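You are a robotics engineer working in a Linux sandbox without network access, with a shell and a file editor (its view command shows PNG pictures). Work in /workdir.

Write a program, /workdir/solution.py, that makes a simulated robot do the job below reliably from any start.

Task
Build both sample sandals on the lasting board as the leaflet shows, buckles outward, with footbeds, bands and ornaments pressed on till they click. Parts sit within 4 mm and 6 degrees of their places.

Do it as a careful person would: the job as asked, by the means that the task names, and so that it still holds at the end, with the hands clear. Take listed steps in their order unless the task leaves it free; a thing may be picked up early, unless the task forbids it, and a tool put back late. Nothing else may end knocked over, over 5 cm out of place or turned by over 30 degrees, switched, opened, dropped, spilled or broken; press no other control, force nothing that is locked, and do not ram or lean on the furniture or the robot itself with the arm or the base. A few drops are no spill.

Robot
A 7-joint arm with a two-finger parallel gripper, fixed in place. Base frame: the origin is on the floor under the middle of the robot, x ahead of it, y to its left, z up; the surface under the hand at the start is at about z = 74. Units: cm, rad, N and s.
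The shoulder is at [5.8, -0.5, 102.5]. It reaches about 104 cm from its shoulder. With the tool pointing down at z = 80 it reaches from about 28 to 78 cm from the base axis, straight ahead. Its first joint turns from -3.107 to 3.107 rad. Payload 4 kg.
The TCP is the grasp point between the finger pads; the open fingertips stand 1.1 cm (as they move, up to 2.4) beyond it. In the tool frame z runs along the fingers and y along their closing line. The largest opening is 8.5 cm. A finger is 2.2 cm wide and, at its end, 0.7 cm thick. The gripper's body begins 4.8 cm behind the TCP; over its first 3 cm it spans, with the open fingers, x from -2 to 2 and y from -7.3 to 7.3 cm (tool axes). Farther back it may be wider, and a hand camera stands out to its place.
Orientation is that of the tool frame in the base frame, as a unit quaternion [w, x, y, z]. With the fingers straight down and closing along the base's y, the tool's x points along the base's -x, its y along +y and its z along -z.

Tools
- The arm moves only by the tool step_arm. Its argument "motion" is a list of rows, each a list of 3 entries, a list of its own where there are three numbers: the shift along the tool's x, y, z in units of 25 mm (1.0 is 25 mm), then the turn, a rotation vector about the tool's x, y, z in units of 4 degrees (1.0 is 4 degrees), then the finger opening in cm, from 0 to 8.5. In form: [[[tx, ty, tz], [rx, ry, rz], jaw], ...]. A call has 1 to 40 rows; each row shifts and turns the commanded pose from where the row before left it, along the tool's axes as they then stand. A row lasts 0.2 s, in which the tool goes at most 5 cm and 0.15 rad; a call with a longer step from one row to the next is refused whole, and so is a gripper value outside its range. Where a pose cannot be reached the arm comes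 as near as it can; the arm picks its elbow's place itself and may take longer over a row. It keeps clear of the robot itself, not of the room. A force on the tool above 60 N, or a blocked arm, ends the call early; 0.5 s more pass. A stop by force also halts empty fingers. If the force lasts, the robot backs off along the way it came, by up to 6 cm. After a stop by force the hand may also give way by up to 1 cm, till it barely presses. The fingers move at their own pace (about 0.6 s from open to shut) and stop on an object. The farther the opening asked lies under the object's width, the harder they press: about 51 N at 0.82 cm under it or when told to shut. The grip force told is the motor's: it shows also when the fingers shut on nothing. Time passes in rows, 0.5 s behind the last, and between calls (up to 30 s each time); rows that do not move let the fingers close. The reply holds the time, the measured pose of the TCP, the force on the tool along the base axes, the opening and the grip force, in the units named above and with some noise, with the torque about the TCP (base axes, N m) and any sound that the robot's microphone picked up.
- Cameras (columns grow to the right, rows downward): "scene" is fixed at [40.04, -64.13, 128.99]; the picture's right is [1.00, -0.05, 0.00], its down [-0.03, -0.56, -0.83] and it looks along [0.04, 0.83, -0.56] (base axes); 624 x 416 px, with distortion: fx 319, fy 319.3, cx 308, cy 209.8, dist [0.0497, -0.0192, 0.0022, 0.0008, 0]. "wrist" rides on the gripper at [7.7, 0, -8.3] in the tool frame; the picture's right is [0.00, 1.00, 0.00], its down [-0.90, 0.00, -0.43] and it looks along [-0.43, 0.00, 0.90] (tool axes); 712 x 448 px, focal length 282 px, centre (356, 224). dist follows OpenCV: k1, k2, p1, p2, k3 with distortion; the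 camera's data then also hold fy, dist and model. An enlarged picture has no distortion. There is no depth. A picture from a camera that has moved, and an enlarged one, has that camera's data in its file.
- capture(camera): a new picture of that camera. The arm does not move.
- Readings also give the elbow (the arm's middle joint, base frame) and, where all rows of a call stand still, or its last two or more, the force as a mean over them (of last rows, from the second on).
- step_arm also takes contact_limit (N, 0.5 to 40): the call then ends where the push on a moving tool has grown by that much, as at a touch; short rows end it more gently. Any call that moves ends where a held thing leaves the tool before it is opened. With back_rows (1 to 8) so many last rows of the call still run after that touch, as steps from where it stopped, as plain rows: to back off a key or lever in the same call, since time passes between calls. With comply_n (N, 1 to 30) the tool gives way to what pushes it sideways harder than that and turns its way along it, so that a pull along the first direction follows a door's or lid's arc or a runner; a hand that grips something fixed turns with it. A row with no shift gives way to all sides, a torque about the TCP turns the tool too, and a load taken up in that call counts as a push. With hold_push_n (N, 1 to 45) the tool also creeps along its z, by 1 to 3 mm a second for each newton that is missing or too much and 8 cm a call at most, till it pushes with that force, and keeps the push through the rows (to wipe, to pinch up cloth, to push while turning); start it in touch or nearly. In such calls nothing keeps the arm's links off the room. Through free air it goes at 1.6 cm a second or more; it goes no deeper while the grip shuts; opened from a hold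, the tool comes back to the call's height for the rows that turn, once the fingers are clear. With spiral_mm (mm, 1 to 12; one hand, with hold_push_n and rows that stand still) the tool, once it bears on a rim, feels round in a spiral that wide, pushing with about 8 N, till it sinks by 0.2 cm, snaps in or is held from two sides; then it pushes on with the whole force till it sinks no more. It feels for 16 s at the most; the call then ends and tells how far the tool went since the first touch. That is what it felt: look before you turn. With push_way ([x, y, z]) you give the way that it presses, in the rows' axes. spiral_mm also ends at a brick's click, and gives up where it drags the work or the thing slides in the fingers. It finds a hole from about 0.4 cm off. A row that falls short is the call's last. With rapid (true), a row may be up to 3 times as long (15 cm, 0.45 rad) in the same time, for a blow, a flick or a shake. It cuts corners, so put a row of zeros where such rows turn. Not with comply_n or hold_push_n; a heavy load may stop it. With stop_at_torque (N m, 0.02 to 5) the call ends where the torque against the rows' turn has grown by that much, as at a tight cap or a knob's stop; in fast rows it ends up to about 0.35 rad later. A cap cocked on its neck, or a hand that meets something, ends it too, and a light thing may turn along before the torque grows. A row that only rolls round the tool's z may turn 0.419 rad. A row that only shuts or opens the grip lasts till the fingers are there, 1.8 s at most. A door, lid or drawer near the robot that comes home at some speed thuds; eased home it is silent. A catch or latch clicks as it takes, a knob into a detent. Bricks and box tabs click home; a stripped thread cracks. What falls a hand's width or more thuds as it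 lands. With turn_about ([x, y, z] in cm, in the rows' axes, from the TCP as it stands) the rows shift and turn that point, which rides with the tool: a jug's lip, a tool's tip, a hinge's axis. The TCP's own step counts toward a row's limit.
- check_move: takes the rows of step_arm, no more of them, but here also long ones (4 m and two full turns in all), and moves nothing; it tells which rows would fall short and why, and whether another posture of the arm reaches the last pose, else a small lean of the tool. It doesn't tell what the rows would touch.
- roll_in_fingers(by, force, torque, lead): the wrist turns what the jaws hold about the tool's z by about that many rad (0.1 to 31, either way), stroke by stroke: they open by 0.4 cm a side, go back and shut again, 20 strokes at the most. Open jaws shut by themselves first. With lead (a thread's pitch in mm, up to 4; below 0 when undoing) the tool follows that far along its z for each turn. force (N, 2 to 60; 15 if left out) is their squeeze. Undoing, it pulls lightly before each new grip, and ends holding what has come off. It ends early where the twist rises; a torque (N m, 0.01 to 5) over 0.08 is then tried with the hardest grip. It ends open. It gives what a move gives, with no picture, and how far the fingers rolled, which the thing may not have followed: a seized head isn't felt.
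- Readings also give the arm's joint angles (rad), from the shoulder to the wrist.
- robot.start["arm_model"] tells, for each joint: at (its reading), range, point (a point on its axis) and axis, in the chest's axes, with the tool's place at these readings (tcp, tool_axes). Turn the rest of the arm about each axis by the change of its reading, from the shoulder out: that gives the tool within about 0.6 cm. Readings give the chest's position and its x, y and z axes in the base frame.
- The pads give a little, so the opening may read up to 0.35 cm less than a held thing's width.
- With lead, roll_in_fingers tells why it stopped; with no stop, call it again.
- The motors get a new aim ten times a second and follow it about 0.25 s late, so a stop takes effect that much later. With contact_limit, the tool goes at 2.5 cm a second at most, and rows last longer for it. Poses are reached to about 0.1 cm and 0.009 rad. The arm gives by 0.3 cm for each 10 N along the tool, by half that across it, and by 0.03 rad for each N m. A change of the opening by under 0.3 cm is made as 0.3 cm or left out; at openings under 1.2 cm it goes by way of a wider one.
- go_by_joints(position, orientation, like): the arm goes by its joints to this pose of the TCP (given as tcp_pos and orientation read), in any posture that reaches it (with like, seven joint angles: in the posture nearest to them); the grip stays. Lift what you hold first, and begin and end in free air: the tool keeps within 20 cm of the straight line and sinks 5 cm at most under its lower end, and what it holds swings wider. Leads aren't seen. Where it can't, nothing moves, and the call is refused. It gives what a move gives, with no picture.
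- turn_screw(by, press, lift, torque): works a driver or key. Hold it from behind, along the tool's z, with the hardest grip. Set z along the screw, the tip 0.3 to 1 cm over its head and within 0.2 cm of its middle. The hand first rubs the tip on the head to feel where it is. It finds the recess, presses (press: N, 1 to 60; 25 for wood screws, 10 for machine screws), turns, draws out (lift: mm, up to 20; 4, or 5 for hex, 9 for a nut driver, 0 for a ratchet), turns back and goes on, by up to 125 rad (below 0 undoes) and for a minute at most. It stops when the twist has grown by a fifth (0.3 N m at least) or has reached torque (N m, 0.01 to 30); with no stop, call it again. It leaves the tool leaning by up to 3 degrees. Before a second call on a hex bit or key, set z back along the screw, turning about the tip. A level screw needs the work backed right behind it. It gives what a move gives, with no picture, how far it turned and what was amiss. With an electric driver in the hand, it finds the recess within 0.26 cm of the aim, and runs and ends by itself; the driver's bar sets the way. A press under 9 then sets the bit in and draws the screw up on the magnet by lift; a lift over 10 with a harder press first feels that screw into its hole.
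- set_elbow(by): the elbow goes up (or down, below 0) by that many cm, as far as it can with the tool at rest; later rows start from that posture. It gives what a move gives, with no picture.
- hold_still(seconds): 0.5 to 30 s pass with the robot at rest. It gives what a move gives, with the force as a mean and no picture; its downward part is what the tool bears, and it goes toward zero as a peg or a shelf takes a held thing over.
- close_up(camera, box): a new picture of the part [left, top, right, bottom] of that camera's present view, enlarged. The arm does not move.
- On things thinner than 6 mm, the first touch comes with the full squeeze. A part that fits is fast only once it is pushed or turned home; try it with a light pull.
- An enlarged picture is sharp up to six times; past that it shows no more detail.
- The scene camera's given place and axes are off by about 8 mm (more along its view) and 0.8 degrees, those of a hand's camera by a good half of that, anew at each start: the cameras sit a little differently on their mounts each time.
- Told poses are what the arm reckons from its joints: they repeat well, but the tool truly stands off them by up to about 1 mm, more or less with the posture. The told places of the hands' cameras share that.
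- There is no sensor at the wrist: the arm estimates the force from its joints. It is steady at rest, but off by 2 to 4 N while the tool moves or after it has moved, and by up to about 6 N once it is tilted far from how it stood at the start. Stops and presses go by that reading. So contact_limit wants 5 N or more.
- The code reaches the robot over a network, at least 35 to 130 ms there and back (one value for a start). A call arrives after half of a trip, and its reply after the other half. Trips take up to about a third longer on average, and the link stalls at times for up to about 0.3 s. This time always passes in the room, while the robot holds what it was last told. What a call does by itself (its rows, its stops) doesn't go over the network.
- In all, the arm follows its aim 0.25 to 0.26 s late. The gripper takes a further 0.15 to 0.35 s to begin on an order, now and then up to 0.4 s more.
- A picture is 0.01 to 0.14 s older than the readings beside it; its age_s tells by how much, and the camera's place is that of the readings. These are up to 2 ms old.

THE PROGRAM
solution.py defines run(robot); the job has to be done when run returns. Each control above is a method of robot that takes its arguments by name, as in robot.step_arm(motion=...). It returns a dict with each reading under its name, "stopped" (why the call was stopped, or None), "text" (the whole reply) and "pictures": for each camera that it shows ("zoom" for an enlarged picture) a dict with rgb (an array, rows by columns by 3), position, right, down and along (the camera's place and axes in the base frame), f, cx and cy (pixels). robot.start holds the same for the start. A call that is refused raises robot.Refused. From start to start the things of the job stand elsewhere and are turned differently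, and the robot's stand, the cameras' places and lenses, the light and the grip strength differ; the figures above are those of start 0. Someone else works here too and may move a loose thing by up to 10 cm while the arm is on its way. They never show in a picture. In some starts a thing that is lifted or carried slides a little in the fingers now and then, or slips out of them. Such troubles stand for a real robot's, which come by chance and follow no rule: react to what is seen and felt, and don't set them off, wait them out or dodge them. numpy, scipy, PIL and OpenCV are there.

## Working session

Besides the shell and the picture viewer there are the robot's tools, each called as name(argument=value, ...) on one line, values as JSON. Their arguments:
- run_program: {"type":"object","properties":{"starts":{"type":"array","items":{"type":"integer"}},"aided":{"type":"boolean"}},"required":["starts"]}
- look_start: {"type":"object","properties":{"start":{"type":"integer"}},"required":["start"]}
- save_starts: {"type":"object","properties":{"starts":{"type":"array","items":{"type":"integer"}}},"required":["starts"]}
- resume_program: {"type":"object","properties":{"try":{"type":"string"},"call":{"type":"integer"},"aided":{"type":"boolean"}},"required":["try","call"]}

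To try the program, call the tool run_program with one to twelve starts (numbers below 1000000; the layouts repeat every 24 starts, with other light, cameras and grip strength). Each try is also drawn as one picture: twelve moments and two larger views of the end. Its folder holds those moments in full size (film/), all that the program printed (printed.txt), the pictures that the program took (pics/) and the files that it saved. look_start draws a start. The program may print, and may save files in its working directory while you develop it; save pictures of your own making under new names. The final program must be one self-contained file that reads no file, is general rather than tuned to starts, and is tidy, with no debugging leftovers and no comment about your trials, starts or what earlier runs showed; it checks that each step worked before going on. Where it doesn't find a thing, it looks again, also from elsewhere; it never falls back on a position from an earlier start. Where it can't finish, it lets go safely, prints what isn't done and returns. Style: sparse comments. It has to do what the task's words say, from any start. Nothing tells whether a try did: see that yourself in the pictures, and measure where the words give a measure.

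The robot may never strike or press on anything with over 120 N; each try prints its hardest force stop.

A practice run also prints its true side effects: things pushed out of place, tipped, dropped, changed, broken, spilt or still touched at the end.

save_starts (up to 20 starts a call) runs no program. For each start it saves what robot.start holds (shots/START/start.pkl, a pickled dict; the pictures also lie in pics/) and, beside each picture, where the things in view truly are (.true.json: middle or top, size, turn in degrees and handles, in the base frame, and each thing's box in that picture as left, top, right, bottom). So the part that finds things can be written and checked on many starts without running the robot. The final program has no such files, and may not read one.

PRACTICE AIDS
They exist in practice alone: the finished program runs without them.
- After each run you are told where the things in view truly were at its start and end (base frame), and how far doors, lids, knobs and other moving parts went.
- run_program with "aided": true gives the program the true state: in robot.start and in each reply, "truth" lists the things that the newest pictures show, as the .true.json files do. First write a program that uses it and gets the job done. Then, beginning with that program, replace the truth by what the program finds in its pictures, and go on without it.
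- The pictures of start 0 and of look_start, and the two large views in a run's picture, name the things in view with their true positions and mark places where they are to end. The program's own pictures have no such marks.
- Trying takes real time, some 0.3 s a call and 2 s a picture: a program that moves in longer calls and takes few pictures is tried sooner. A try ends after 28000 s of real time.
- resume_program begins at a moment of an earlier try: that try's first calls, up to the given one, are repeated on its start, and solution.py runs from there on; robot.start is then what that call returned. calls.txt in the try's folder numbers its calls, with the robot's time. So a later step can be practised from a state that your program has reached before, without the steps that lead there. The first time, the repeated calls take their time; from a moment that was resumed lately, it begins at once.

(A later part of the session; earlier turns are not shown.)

```bash
cd /workdir; cat src/i_bench.py
```

```text
# ---------------------------------------------------------------- the bench

LEAFLET_BEFORE_BOARD = 20.8
LAST_HEIGHT, TALLEST = 8.0, 27.0
SWING = 0.45


def patch(T, xs, ys):
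    """Points over a rectangle of the plane of T."""
    return apply(T, grid(np.linspace(*xs, 5), np.linspace(*ys, 5), (0,)))


def clumps(points, size):
    """Splits points into groups no bigger than size."""
    while len(points) > 15:
        end = points[np.linalg.norm(points - points.mean(0), axis=1).argmax()]
        near = np.linalg.norm(points - end, axis=1) < size
        yield points[near]
        points = points[~near]


class Bench:
    """Keeps track of what lies where, and moves the arm between it."""

    def __init__(self, robot):
        self.arm = Arm(robot)
        self.eyes = Eyes(self.arm)
        self.camera = np.array(robot.start['pictures']['scene']['position'])
        self.parts, self.board_shape, self.last_shape = make_parts(), board_shape(), last_shape()
        self.small_parts = [part for part in self.parts if part.kind not in THICKNESS]
        self.board = self.leaflet = self.table = self.edge = None
        self.lasts, self.trail = [], []
        self.in_hand = self.held = self.grasp = self.width = self.picked_at = None
        self.grip_seen = False

    def room(self, without=None):
        if self.edge is None:
            return Room(self.camera, self.leaflet, TABLE + (TALLEST if self.leaflet is None else LAST_HEIGHT))
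        room = Room(self.camera, self.leaflet)
        room.heights[drawn([(hull_of((self.edge[:, None] + circle(12)).reshape(-1, 2)) + EXTENT) / CELL],
                           room.heights.shape) == 0] = TABLE + TALLEST
        room.add(self.board_shape, self.board)
        for place in self.lasts:
            room.add(self.last_shape, shift(z=1) @ place, 1.0)
        for part in self.parts:
            if part not in (without, self.in_hand) and part.pose is not None:
                room.add(part.shape, part.pose)
        return room

    def load(self):
        """Points of the held part in the tool frame; until it has been seen, a sole may have swung either way."""
        if self.in_hand is None:
            return None
        swings = (-SWING, 0, SWING) if self.in_hand.kind in THICKNESS and not self.grip_seen else (0,)
        pinch = shift(z=fingertip(self.arm.gap))
        return np.vstack([apply(pinch @ pose(turn(Y, swing)) @ inv(pinch) @ self.held, self.in_hand.points)
                          for swing in swings])

    def go_to_any(self, targets):
        """Goes to the first of the tool poses to which there is a free way."""
        arm, room = self.arm, self.room()
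        ways = (room.route(arm.joints, joints_for(tool)[0], arm.gap, self.load(), self.trail[-2:]) for tool in targets)
        way = next(filter(None, ways), None)
        if way is None:
            raise Trouble('there is no free way for the arm')
        for joints in way:
            self.trail.append(arm.joints)
            if arm.swing(joints):
                raise Trouble(f'the arm stopped on its way: {arm.stopped}')

    def go(self, target):
        self.go_to_any([target])

    def look_at(self, points, distance, room=None, **wishes):
        self.go_to_any(self.eyes.viewpoints(room or self.room(), points, distance, **wishes))
        return self.eyes.look(points)

    def chart(self, view, middle, half, scale):
        return Chart(view, Room(self.camera, self.leaflet), self.table, np.r_[middle[:2], TABLE + 1], half, scale)

    def find_board(self):
        self.arm.glide(shift(z=max(2, TABLE + TALLEST + 9 - self.arm.tool[2, 3])) @ self.arm.tool, OPEN)
        start = heading(self.arm.tool[:3, 3] - SHOULDER)
        ways = np.r_[np.clip(start, -2.4, 0.6), np.arange(1.2, -2.8, -0.5)]
        for way in [ways[0], *sorted(ways[1:], key=lambda other: abs(other - start))]:
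            with contextlib.suppress(Trouble):
                view = self.look_at(patch(planar(*SHOULDER[:2], way), (45, 80), (-40, 40)), 48, yaw=way)
                self.table = table_tint([view])
                self.board = spot_board(self.chart(view, view.camera[:3, 3], 60, 2), self.board_shape)
                if self.board is not None:
                    self.board = planar(*self.board[:2, 3], heading(self.board[:, 0]))
                    return
        raise Trouble('the lasting board was not found')

    def find_leaflet(self, views):
        """Searches for the leaflet's edges ever more widely before the board, if need be from other sides."""
        shape, before_board = leaflet_shape(), self.board @ shift(-LEAFLET_BEFORE_BOARD)
        for _ in range(3):
            best = None, 0
            for play, angle in ((1.5, 0.03), (5, 0.12), (11, 0.25)):
                with contextlib.suppress(Trouble):
                    best = max(best, fit_level(views, shape, before_board, play, angle), key=lambda found: found[1])
                if best[1] > 0.7:
                    break
            log('leaflet', show(best[0]), round(best[1], 2))  #DEV
            if best[1] > 0.5:
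                self.leaflet = best[0]
                return
            views = [self.look_at(patch(self.board, (-32, 8), (-26, 26)), 52, avoid=views)]
        raise Trouble('the leaflet was not found')

    def calibrate(self, views):
        for yaw, distance in ((0, 24), (1.6, 27), (-1.6, 27), (2.5, 30)):
            views.append(self.look_at(patch(self.board @ shift(z=BOARD_TOP), (-13, 13), (-11, 11)), distance,
                                      yaw=heading(self.board[:, 0]) + yaw))
        for play in (1.5, 0.25):
            fits = [fit_any_height(view, self.board_shape, self.board, play) for view in views]
            good = [(view, place) for view, (place, share) in zip(views, fits) if share > 0.6]
            if len(good) < 3:
                raise Trouble('the lasting board was not seen well enough')
            self.board = self.eyes.calibrate([view for view, _ in good], self.board_shape, [place for _, place in good])
            for view in views:
                view.camera = view.told @ self.eyes.correction

    def carry_along(self, move, side=None):
        """Notes that one sandal, or else the board with both, is seen to have moved."""
        for part in self.parts:
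            if part.done and side in (None, part.side):
                part.pose = move @ part.pose
        if side is None:
            self.board = move @ self.board

    def check_board(self):
        """Looks whether the board has been pushed; returns the view."""
        view = self.look_at(patch(self.board, (-18, 22), (-20, 20)), 42)
        for play, angle in ((0.5, 0.02), (4, 0.15), (11, 0.4)):
            place, share = fit_level([view], self.board_shape, self.board, play, angle, self.around(None))
            log('board', tw(inv(self.board) @ place), round(share, 2))  #DEV
            if share > 0.6:
                if apart(place, self.board)[0] > 0.3 or apart(place, self.board)[1] > 0.02:
                    self.carry_along(place @ inv(self.board))
                break
        return view

    def overview(self, across):
        return self.look_at(patch(self.board, (-40, 26), (across - 21, across + 21)), 48)

    def get_bearings(self):
        self.find_board()
        middle = self.look_at(patch(self.board, (-26, 14), (-24, 24)), 48)
        self.find_leaflet([middle])
        sides = [self.overview(across) for across in (-38, 38)]
        self.calibrate([middle])
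        views = [middle, *sides]
        for view in views:
            view.camera = view.told @ self.eyes.correction
        self.find_leaflet(views)
        self.map_table(views)
        self.sweep(views)
        checkpoint(self, 'survey')  #DEV

    def survey(self):
        if self.edge is not None: return  #DEV
        for tries_left in (2, 1, 0):
            try:
                return self.get_bearings()
            except Trouble:
                if not tries_left:
                    raise

    def map_table(self, views):
        """Finds the table's outline and the lasts on it."""
        charts = [self.chart(view, self.board[:3, 3], 80, 3) for view in views]
        bare = shrunk(np.any([chart.plain for chart in charts], 0), 1)
        table = max(charts[0].blobs(swollen(bare, 8 * self.eyes.hard_light), 100), key=np.sum)
        self.edge = hull_of(charts[0].points[bare & table])
        self.lasts = []
        self.spot_lasts(charts)
        # So far they may have been partly hidden, and so be taken the wrong way round.
        if self.lasts:
            with contextlib.suppress(Trouble):
                area = np.vstack([patch(place, (-17, 17), (-7, 7)) for place in self.lasts])
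                views.append(self.look_at(area, 42))
                self.spot_lasts([self.chart(views[-1], area.mean(0), 40, 3)])

    def spot_lasts(self, charts):
        found = []
        for chart in charts:
            yellow = chart.seen & (chart.colours[..., 2] < -0.75) & (chart.colours[..., 1] > 0) & self.on_table(chart)
            for blob in chart.blobs(binary_fill_holes(yellow), 30):
                middle, along = chart.points[blob].mean(0), np.linalg.eigh(np.cov(chart.points[blob].T))[1][:, -1]
                poses = [planar(*middle[:2], heading(way) + yaw)
                         for way in (along, -along) for yaw in np.radians(range(-18, 19, 6))]
                found.append(chart.matches(blob, self.last_shape.hulls, poses, 1.0)[0])
        known, self.lasts = self.lasts, []
        for place in [place for _, place in sorted(found, key=lambda match: -match[0])] + known:
            if all(apart(place, other)[0] > 7 for other in self.lasts):
                self.lasts.append(place)

    def on_table(self, chart):
        return drawn([(self.edge - chart.origin) * chart.scale - 0.5], chart.seen.shape) > 0

    def unexplained(self, chart, margin):
        """Where the chart shows the table, or something on it that is not yet known."""
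        known = chart.mask(self.board_shape.hulls, self.board)
        for place in self.lasts:
            known |= swollen(chart.mask(self.last_shape.hulls, place), 0.4 * chart.scale)
        for part in self.parts:
            if part.pose is not None:
                known |= chart.mask(part.shape.hulls, part.pose)
        return chart.seen & self.on_table(chart) & ~swollen(known, margin * chart.scale)

    def lost(self, kinds):
        return [part for part in self.parts if part.pose is None and part.kind in kinds]

    def sweep(self, views, wanted=None):
        """Searches the views, and then the parts of the table that have been seen least, until no part is lost."""
        spots = grid(np.arange(-110, 110, 3.0), np.arange(-110, 110, 3.0), (TABLE + 1,))
        room = self.room()
        inside = drawn([(self.edge + EXTENT) / CELL], room.heights.shape)[tuple(cells(spots).T[::-1])] > 0
        spots = spots[inside & (room.to_leaflet(spots) > 1) & (np.linalg.norm(spots - SHOULDER, axis=1) < 106)]
        near = np.linalg.norm(spots[:, None] - spots, axis=2) < 17
        doubt, fresh, tried = np.ones(len(spots)), views, []
        for _ in range(8):
            self.search(fresh)
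            for view in fresh:
                if wanted and (wanted.pose is None or wanted.upset):
                    self.retrieve(wanted, view, tried)
            if all(part.pose is not None for part in self.parts):
                return
            for view in fresh:
                doubt[np.all([in_sight(view, room, spots + way) for way in grid((-2, 2), (-2, 2), (0,))], 0)] *= 0.1
            chosen = near[(near @ doubt).argmax()]
            chosen = chosen & (doubt > 0.5 * doubt[chosen].max())
            doubt[chosen] *= 0.5
            views, fresh = [*views], []
            with contextlib.suppress(Trouble):
                fresh.append(self.look_at(spots[chosen], 40, avoid=views))
            views += fresh

    def search(self, views):
        """Finds the lost parts that the views show, going closer for the small ones."""
        charts = [self.chart(view, view.camera[:3, 3], 1.2 * (view.camera[2, 3] - TABLE), 2.5) for view in views]
        for part in self.lost(THICKNESS):
            part.pose = max((spot_sole(chart, self.unexplained(chart, 0), part) for chart in charts),
                            key=lambda found: found[0], default=(0, None))[1]
        places = []
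        for view in views:
            chart = self.chart(view, view.camera[:3, 3], 1.1 * (view.camera[2, 3] - TABLE), 5)
            odd = self.unexplained(chart, 0.7) & ~chart.bare & shrunk(self.on_table(chart), 4)
            for blob in chart.blobs(swollen(odd, 1), 2.5, 70):
                for points in clumps(chart.points[blob & odd], 8.5):
                    place = (points.min(0) + points.max(0)) / 2
                    places.append((unit(view.camera[:3, 3] - place)[2], place, points))
        left = []
        for _, place, points in sorted(places, key=lambda found: -found[0]):
            if all(np.linalg.norm(place - other) > 2.5 for other, _ in left):
                left.append((place, points))
        while left and self.lost([*BANDS, *ORNAMENTS]):
            place, points = left.pop(np.argmin([np.linalg.norm(other - self.arm.tool[:3, 3]) for other, _ in left]))
            if not self.accounted_for(points):
                with contextlib.suppress(Trouble):
                    self.examine(place, np.linalg.norm(points - place, axis=1).max() + 2.5)

    def accounted_for(self, points):
        known = [apply(part.pose, part.points) for part in self.small_parts if part.pose is not None]
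        return bool(known) and (KDTree(np.vstack(known)[:, :2]).query(points[:, :2])[0] < 1.5).mean() > 0.8

    def examine(self, place, radius):
        """Looks closely at a place and notes the small parts there."""
        view = self.look_at(patch(shift(*place), *[(-radius, radius)] * 2), 27, self.hands_high())
        chart = self.chart(view, place, radius + 1, 10)
        for _ in range(3):
            evidence = self.unexplained(chart, 0.1) & ~chart.bare
            blobs = chart.blobs(swollen(self.unexplained(chart, 0.5) & evidence, 2), 3.5)
            middles = [(chart.points[blob].min(0) + chart.points[blob].max(0)) / 2 for blob in blobs]
            for middle in sorted(middles, key=lambda other: np.linalg.norm(other - place)):
                if np.linalg.norm(middle - place) < radius - 1.5:
                    part, T, share = identify(chart, evidence, middle, self.small_parts)
                    log('identify', part and part.name, show(T), round(share, 2))  #DEV
                    if part is not None and not part.done and (part.pose is None or share > 0.72):
                        part.pose, part.upset = T, part.upset and share < 0.9
                        break
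            else:
                return

    def clues(self, view, part, middle, half, scale):
        things = [(self.board_shape, self.board, BOARD_TINT), *((self.last_shape, T, LAST_TINT) for T in self.lasts)]
        things += [(other.shape, other.pose, tint_of(other if other.kind in THICKNESS else part))
                   for other in self.parts if other.pose is not None and other is not part]
        chart = self.chart(view, middle, half, scale)
        chart.seen &= self.on_table(chart)
        return Clues(chart, part, things)

    def retrieve(self, part, view, tried):
        """Looks from several sides at what may be the part in the view, however and on whatever that lies."""
        eye = view.camera[:3, 3]
        peaks = self.clues(view, part, eye, 1.1 * (eye[2] - TABLE), 6).peaks()
        peaks.sort(key=lambda peak: -peak[1] * np.exp(-np.linalg.norm(peak[0] - eye) / 40))
        log('peaks', *[(p[:2].round(1).tolist(), round(float(d), 2)) for p, d in peaks[:6]])  #DEV
        limit = len(tried) + 4
        for place, _ in peaks:
            if len(tried) < limit and all(np.linalg.norm(place - other) > 3 for other in tried):
                tried.append(place)
                with contextlib.suppress(Trouble):
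                    part.pose, part.upset = self.study(part, place), False
                    return

    def study(self, part, place, seat=None):
        """The pose of a part that may lie any way round near the place. On its seat it need not stand out."""
        radius, clues = part.size / 2 + 3.5, []
        while len(clues) < 4:
            area = patch(shift(*place[:2], self.ground().height(place) + 1), *[(-radius, radius)] * 2)
            view = self.look_at(area, 20 + radius, self.hands_high(), avoid=[c.chart.view for c in clues])
            clues.append(self.clues(view, part, place, radius + 4, 12))
            if len(clues) == 1 and seat is None:
                peaks = [peak for peak in clues[0].peaks() if np.linalg.norm(peak[0] - place) < radius]
                if not peaks:
                    raise Trouble('nothing like it is there')
                place = max(peaks, key=lambda peak: peak[1])[0]
        ground = self.ground(part)
        if seat is None:
            guesses = likely_poses(clues, ground, part, meeting_point(clues, ground, part, place))
        else:
            above_seat = apply(seat, part.shape.points.mean(0)) + part.depth * Z
            guesses = [seat, *likely_poses(clues, ground, part, above_seat)]
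        found, share = spot_fallen([c.chart.view for c in clues], ground, part, guesses, self.around(part))
        log('study', part.name, place.round(2).tolist(), [c.chart.view.call for c in clues], show(found), round(share, 2))  #DEV
        checkpoint(self, 'study')  #DEV
        if share < 0.58:
            raise Trouble('it is something else')
        return found

    def around(self, part):
        """The parts already on the sandals, which may hide this one."""
        return [(other.shape, other.pose) for other in self.parts if other.done and other is not part]

    def ground(self, without=None):
        """What a part can lie on: the table, the board and the soles, each a little smaller than it is."""
        room = Room(self.camera)
        room.add(self.board_shape, self.board, 0)
        for part in self.parts:
            if part.kind in THICKNESS and part.pose is not None and part is not without:
                room.add(part.shape, part.pose, 0)
        room.heights = cv2.erode(room.heights, np.ones((5, 5)))
        return room

    def hands_high(self):
        """The room as it is while some parts may stand anywhere."""
        room = self.room()
        room.heights[room.heights < TABLE + TALLEST] += 6
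        return room
```

```bash
cd /workdir; cat dev.py | head -80; cat tmp/ev.py | head -80; cat mont.py; ls runs/083_start1306/pics/*.png | wc -l; head -130 runs/083_start1306/calls.txt | cut -c1-140
```

```text
import json,glob,os,sys,pickle,time,numpy as np,cv2
for f in sorted(glob.glob('/workdir/src/*.py')): exec(compile(open(f).read(),f,'exec'))
np.set_printoptions(precision=3,suppress=True,linewidth=160)
def save(ims,cols=2,sc=1,f='/workdir/tmp/a.png'):
    ims=[cv2.resize(np.ascontiguousarray(i if i.ndim==3 else np.dstack([i]*3)).astype('uint8'),None,fx=sc,fy=sc,interpolation=cv2.INTER_AREA) for i in ims]
    h=max(i.shape[0] for i in ims); w=max(i.shape[1] for i in ims); M=np.zeros(((len(ims)+cols-1)//cols*h,cols*w,3),'uint8')
    for k,i in enumerate(ims): M[k//cols*h:k//cols*h+i.shape[0],k%cols*w:k%cols*w+i.shape[1]]=i
    cv2.imwrite(f,np.ascontiguousarray(M[:,:,::-1]))
def overlay(v,items,k=1):
    im=cv2.resize(np.ascontiguousarray((255*(np.clip(v.rgb,0,255)/255.)**.75).astype('uint8')),None,fx=k,fy=k,interpolation=cv2.INTER_CUBIC)
    for it in items:
        shape,T=it[:2]
        try: e=Edges(v,shape,T,.1,it[2] if len(it)>2 else ())
        except Trouble: continue
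        t,w=e.found(np.zeros(len(e.index)),1.5); hit=(np.abs(t)<max(1.2,.04*e.scale))&(w>.03)
        for p,h in zip(e.pixels,hit): cv2.circle(im,tuple(np.round((p*k-.5)*16).astype(int)),16,(0,255,0) if h else (255,0,255),-1,cv2.LINE_AA,4)
    return im
from dev_kin import CAM
def loadview(run,n,E=np.eye(4),gap=8.5):
    f=[x for x in glob.glob(f'/workdir/runs/{run}*/pics/{n:03d}_*.png') if 'scene' not in x][0]
    c=json.load(open(f[:-3]+'json')); c['rgb']=cv2.imread(f)[:,:,::-1]
    return View([c],told_camera(c)@inv(CAM),CAM,E,gap)
def rdir(run): return sorted(glob.glob(f'/workdir/runs/{run}*'),key=len)[0]
def state(run):
    d=pickle.load(open(rdir(run)+'/state.pkl','rb')); V=[]
    for x in d['views']:
        v=View.__new__(View); v.grain=1; v.__dict__.update(x); v.rgb=v.rgb.astype('float32'); V.append(v)
    d['views']=V; return d
class Fake:
    class Refused(Exception): pass
    def __init__(s,n): s.start=pickle.load(open(f'/workdir/shots/{n%24}/start.pkl','rb'))
def bench_of(run,cls=None):
    d=state(run); n=int(rdir(run).split('start')[1].split('_')[0]); b=(cls or Bench)(Fake(n))
    for k in 'board leaflet table edge lasts camera'.split(): setattr(b,k,d[k])
    b.eyes.correction=d['correction']; b.eyes.mount=d['mount'] if 'mount' in d else d['mounts'][0]; b.arm.joints=d['joints']
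    for p,T,dn in zip(b.parts,d['poses'],d['done']): p.pose=T; p.done=dn
    b.views=d['views']; b.n=n
    if b.lasts and np.shape(b.lasts[0])!=(4,4): b.map_table(b.views[1:4])
    return b
def truth(n):
    T={}
    for c in ['scene','wrist']:
        for t in json.load(open(f'/workdir/shots/{n%24}/pics/000_{c}.true.json'))['things']: T[(t['name'],tuple(t['centre']))]=t
    return list(T.values())
def check(b):
    out=[]
    for p in b.parts:
        if p.pose is None: out.append(p.name+' LOST'); continue
        c=apply(p.pose,(p.points.min(0)+p.points.max(0))/2)
        ts=[t for t in truth(b.n) if (p.name==t['name'] if p.kind in THICKNESS else p.kind in t['name'])]
        if not ts: out.append(p.name+' ?'); continue
        t=min(ts,key=lambda t:np.linalg.norm(c-t['centre'])); per=360 if p.kind in THICKNESS else 180 if p.kind in BANDS else 45 if p.kind=='flower' else 1e-3
        dy=(np.degrees(heading(p.pose[:,1]))-t['yaw']+per/2)%per-per/2; e=c-t['centre']
        out.append(f"{p.side:+d}{p.kind[:3]}({e[0]:.1f},{e[1]:.1f},{dy:.0f})")
    return ' '.join(out)
def log(*a): pass
def show(T): return ''
def tw(T): return ''
def checkpoint(*a): pass
def from_ck(run,call,cls):
    b=bench_of(run,cls); d=pickle.loads(pickle.load(open(rdir(run)+'/cks.pkl','rb'))[call])
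    for k in 'board leaflet table edge lasts camera'.split(): setattr(b,k,d[k])
    b.eyes.correction=d['correction']; b.eyes.mount=d['mount'] if 'mount' in d else d['mounts'][0]; b.arm.joints=d['joints']; b.arm.aim=b.arm.tool=d['aim']
    for p,T,dn in zip(b.parts,d['poses'],d['done']): p.pose=T; p.done=dn
    b.V={v.call:v for v in b.views}
    return b
def roomimg(b,mid,half=30,part=None,k=3):
    room=b.room(part); a=cells(np.array(mid)-half); n=int(2*half/CELL); H=room.heights[a[1]:a[1]+n,a[0]:a[0]+n]
    P=np.c_[(grid(np.arange(n),np.arange(n))[:,::-1]+a)*CELL-EXTENT,np.full(n*n,TABLE+.1)]
    im=np.dstack([np.clip((H-TABLE)*25+30,0,255)]*3); im[(room.to_leaflet(P)<=0).reshape(n,n)]=(200,100,0)
    return cv2.resize(im[::-1].astype('uint8'),None,fx=k,fy=k,interpolation=cv2.INTER_NEAREST)
def light(run,call,cls=None):
    b=(cls or Builder)(Fake(int(run.split('start')[1]))); d=pickle.loads(pickle.load(open(rdir(run)+'/cks.pkl','rb'))[call])
    for k in 'board leaflet table edge lasts camera'.split(): setattr(b,k,d[k])
    b.eyes.correction,b.eyes.mount,b.arm.joints=d['correction'],d['mount'],d['joints']; b.arm.aim=b.arm.tool=d['aim']
    for p,T,dn in zip(b.parts,d['poses'],d['done']): p.pose=T; p.done=dn
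    return b
def peak():
    import resource; return resource.getrusage(resource.RUSAGE_SELF).ru_maxrss//1000
exec(open('dev.py').read())
def tr(n):
    T={}
    for c in ['scene','wrist']:
        for t in json.load(open(f'/workdir/shots/{n}/pics/000_{c}.true.json'))['things']: T[(t['name'],tuple(t['centre']))]=t
    return list(T.values())
def ok(p,T,n):
    c=apply(T,(p.points.min(0)+p.points.max(0))/2); ts=tr(n)
    if p.kind in THICKNESS: t=[t for t in ts if t['name']==p.name][0]
    else:
        t=min([t for t in ts if p.kind in t['name']],key=lambda t:np.linalg.norm(c-t['centre']))
        same=[u for u in json.load(open(f'/workdir/shots/{n}/pics/000_scene.true.json'))['things'] if p.kind in u['name']]
        if len(same)==2 and (same[p.side==RIGHT]['centre']!=t['centre']): return 'SIDE'
    per=360 if p.kind in THICKNESS else 180 if p.kind in BANDS else 45 if p.kind=='flower' else 1e-3
    dy=(np.degrees(heading(T[:,1]))-t['yaw']+per/2)%per-per/2; e=np.linalg.norm((c-t['centre'])[:2])
    return 'ok' if e<.6 and (abs(dy)<6 or p.kind in BANDS) else f'BAD({e:.1f},{dy:.0f})'
def pic(chart):
    c=chart.colours; im=np.dstack([c[...,0]-c[...,2]/2-c[...,1]/3,c[...,0]+2*c[...,1]/3+.15,c[...,0]+c[...,2]/2-c[...,1]/3])
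    return (np.clip(110*np.exp(.7*im),0,255)*chart.seen[...,None])
RUNS=sys.argv[2:] or ['046_start58','053_start306','053_start335','053_start358','053_start305','053_start386']
wide,near=[],[]
for run in RUNS:
    b=bench_of(run,Builder); b.eyes.hard_light=b.views[0].grain<1; n=b.n; views=b.views[-17:-14]
    for v in b.views: v.camera=v.told@b.eyes.correction
    if 'w' in sys.argv[1]:
        v=b.views[-18]; B=spot_board(b.chart(v,v.camera[:3,3],60,2),b.board_shape); print(n,'board',None if B is None else B[:3,3])
        b.map_table(views); e=apply(inv(b.board),np.c_[b.edge,np.full(len(b.edge),74)])
        print(n,'edge',e.min(0)[:2].round(),e.max(0)[:2].round(),'lasts',[apply(inv(b.board),T[:3,3])[:2].round().tolist() for T in b.lasts])
        b.examine=lambda place,r:P.append(place); P=[]; b.search(views)
        print('  ',[p.name+':'+('LOST' if p.pose is None else ok(p,p.pose,n)) for p in b.parts[:6] if p.pose is None or ok(p,p.pose,n)!='ok'],len(P),'places; missed',[t['name'] for t in tr(n) if ('band' in t['name'] or 'orna' in t['name']) and min(np.linalg.norm((q-t['centre'])[:2]) for q in P)>3])
        for v in views:
            chart=b.chart(v,v.camera[:3,3],45,3.5); im=pic(chart); cv2.polylines(im,[np.round((b.edge-chart.origin)*3.5).astype(int)],True,(255,0,0)); wide+=[im,np.dstack([chart.bare*150+chart.seen*60]*3)]
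    if 's' in sys.argv[1]:
        A=[[float(x) for x in l.split()[2:4]] for l in open(rdir(run)+'/log.txt') if '] AT ' in l]; out=[]
        b.edge=hull_of(patch(b.board,(-45,35),(-60,60)))
        for v,p in zip(b.views[-10:],A):
            place=np.r_[p,75]; chart=b.chart(v,place,7,10); ev=b.unexplained(chart,.1)&~chart.bare
            part,T,share=identify(chart,ev,place,b.small_parts)
            out.append('NONE' if part is None else f'{part.kind[:3]}:{ok(part,T,n)}:{share:.2f}')
            im=pic(chart); im[ev&~shrunk(ev,1)]=(255,255,0)
            if T is not None: m=chart.mask(part.shape.hulls,T); im[m&~shrunk(m,1)]=(255,0,255)
            near.append(im)
        print(n,*out)
if wide: save(wide,6,.9)
if near: save(near,10,1.25,'/workdir/tmp/b.png')
import sys,cv2,numpy as np,glob
# usage: mont.py out cols scale [rot] files...
out,cols,sc=sys.argv[1],int(sys.argv[2]),float(sys.argv[3]); fs=sys.argv[4:]
rot=False
if fs[0]=='rot': rot=True; fs=fs[1:]
ims=[]
for f in fs:
    im=cv2.imread(f)
    if rot: im=im[::-1,::-1].copy()
    im=cv2.resize(im,None,fx=sc,fy=sc,interpolation=cv2.INTER_AREA if sc<1 else cv2.INTER_CUBIC)
    cv2.putText(im,f.split('/')[-1][:-4],(3,14),0,0.45,(0,255,255),1); ims.append(im)
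h=max(i.shape[0] for i in ims); w=max(i.shape[1] for i in ims)
rows=(len(ims)+cols-1)//cols
M=np.zeros((rows*h,cols*w,3),np.uint8)
for k,i in enumerate(ims): M[k//cols*h:k//cols*h+i.shape[0],k%cols*w:k%cols*w+i.shape[1]]=i
cv2.imwrite(out,M)
188
1 1.6 s step_arm
2 9.2 s go_by_joints
3 9.2 s close_up
4 13.0 s go_by_joints
5 13.0 s close_up
6 16.8 s go_by_joints
7 16.8 s close_up
8 26.1 s go_by_joints
9 26.2 s close_up
10 28.7 s go_by_joints
11 28.8 s close_up
12 31.6 s go_by_joints
13 31.6 s close_up
14 42.5 s go_by_joints
15 42.5 s close_up
16 53.3 s go_by_joints
17 53.3 s close_up
18 59.3 s go_by_joints
19 59.4 s close_up
20 67.6 s go_by_joints
21 67.7 s close_up
22 72.6 s go_by_joints
23 72.6 s close_up
24 74.9 s go_by_joints
25 74.9 s close_up
26 77.6 s go_by_joints
27 77.7 s close_up
28 79.8 s go_by_joints
29 79.8 s close_up
30 81.3 s go_by_joints
31 81.4 s close_up
32 83.4 s go_by_joints
33 83.4 s close_up
34 86.2 s go_by_joints
35 86.3 s close_up
36 90.5 s go_by_joints
37 90.6 s close_up
38 92.2 s go_by_joints
39 92.3 s close_up
40 94.8 s go_by_joints
41 94.9 s close_up
42 100.0 s go_by_joints
43 100.1 s close_up
44 103.8 s go_by_joints
45 106.4 s go_by_joints
46 106.5 s close_up
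47 111.4 s go_by_joints
48 116.2 s go_by_joints
49 116.2 s close_up
50 119.0 s go_by_joints
51 119.0 s close_up
52 122.1 s go_by_joints
53 122.1 s close_up
54 125.9 s go_by_joints
55 125.9 s close_up
56 128.2 s go_by_joints
57 128.2 s close_up
58 130.5 s go_by_joints
59 130.5 s close_up
60 134.7 s go_by_joints
61 134.7 s close_up
62 136.3 s step_arm
63 141.8 s go_by_joints
64 141.9 s close_up
65 142.7 s step_arm
66 146.0 s step_arm
67 148.4 s step_arm
68 150.7 s step_arm
69 151.8 s go_by_joints
70 151.8 s capture
71 153.1 s go_by_joints
72 153.1 s capture
73 154.6 s step_arm
74 156.5 s step_arm
75 157.4 s step_arm
76 159.3 s step_arm
77 160.8 s step_arm
78 162.2 s step_arm
79 163.5 s step_arm
80 163.5 s close_up
81 165.7 s step_arm
82 166.6 s go_by_joints
83 167.5 s step_arm
84 171.2 s step_arm
85 171.9 s step_arm
86 172.8 s step_arm
87 174.0 s step_arm
88 175.1 s step_arm
89 176.3 s step_arm
90 177.4 s step_arm
91 178.3 s step_arm
92 179.7 s step_arm
93 181.8 s step_arm
94 181.9 s close_up
95 183.0 s step_arm
96 186.5 s go_by_joints
97 186.5 s close_up
98 190.0 s go_by_joints
99 190.0 s close_up
100 192.6 s go_by_joints
101 192.7 s close_up
102 193.7 s go_by_joints
103 193.7 s close_up
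104 195.2 s go_by_joints
105 195.2 s close_up
106 196.5 s go_by_joints
107 196.6 s close_up
108 198.5 s go_by_joints
109 198.6 s close_up
110 199.8 s go_by_joints
111 199.8 s close_up
112 204.7 s go_by_joints
113 204.7 s close_up
114 208.5 s go_by_joints
115 208.5 s close_up
116 212.3 s go_by_joints
117 212.3 s close_up
118 214.6 s go_by_joints
119 214.6 s close_up
120 215.8 s go_by_joints
121 215.9 s close_up
122 220.6 s go_by_joints
123 220.7 s close_up
124 223.8 s go_by_joints
125 223.8 s close_up
126 227.2 s go_by_joints
127 227.2 s close_up
128 231.2 s go_by_joints
129 234.1 s go_by_joints
130 234.1 s close_up
```

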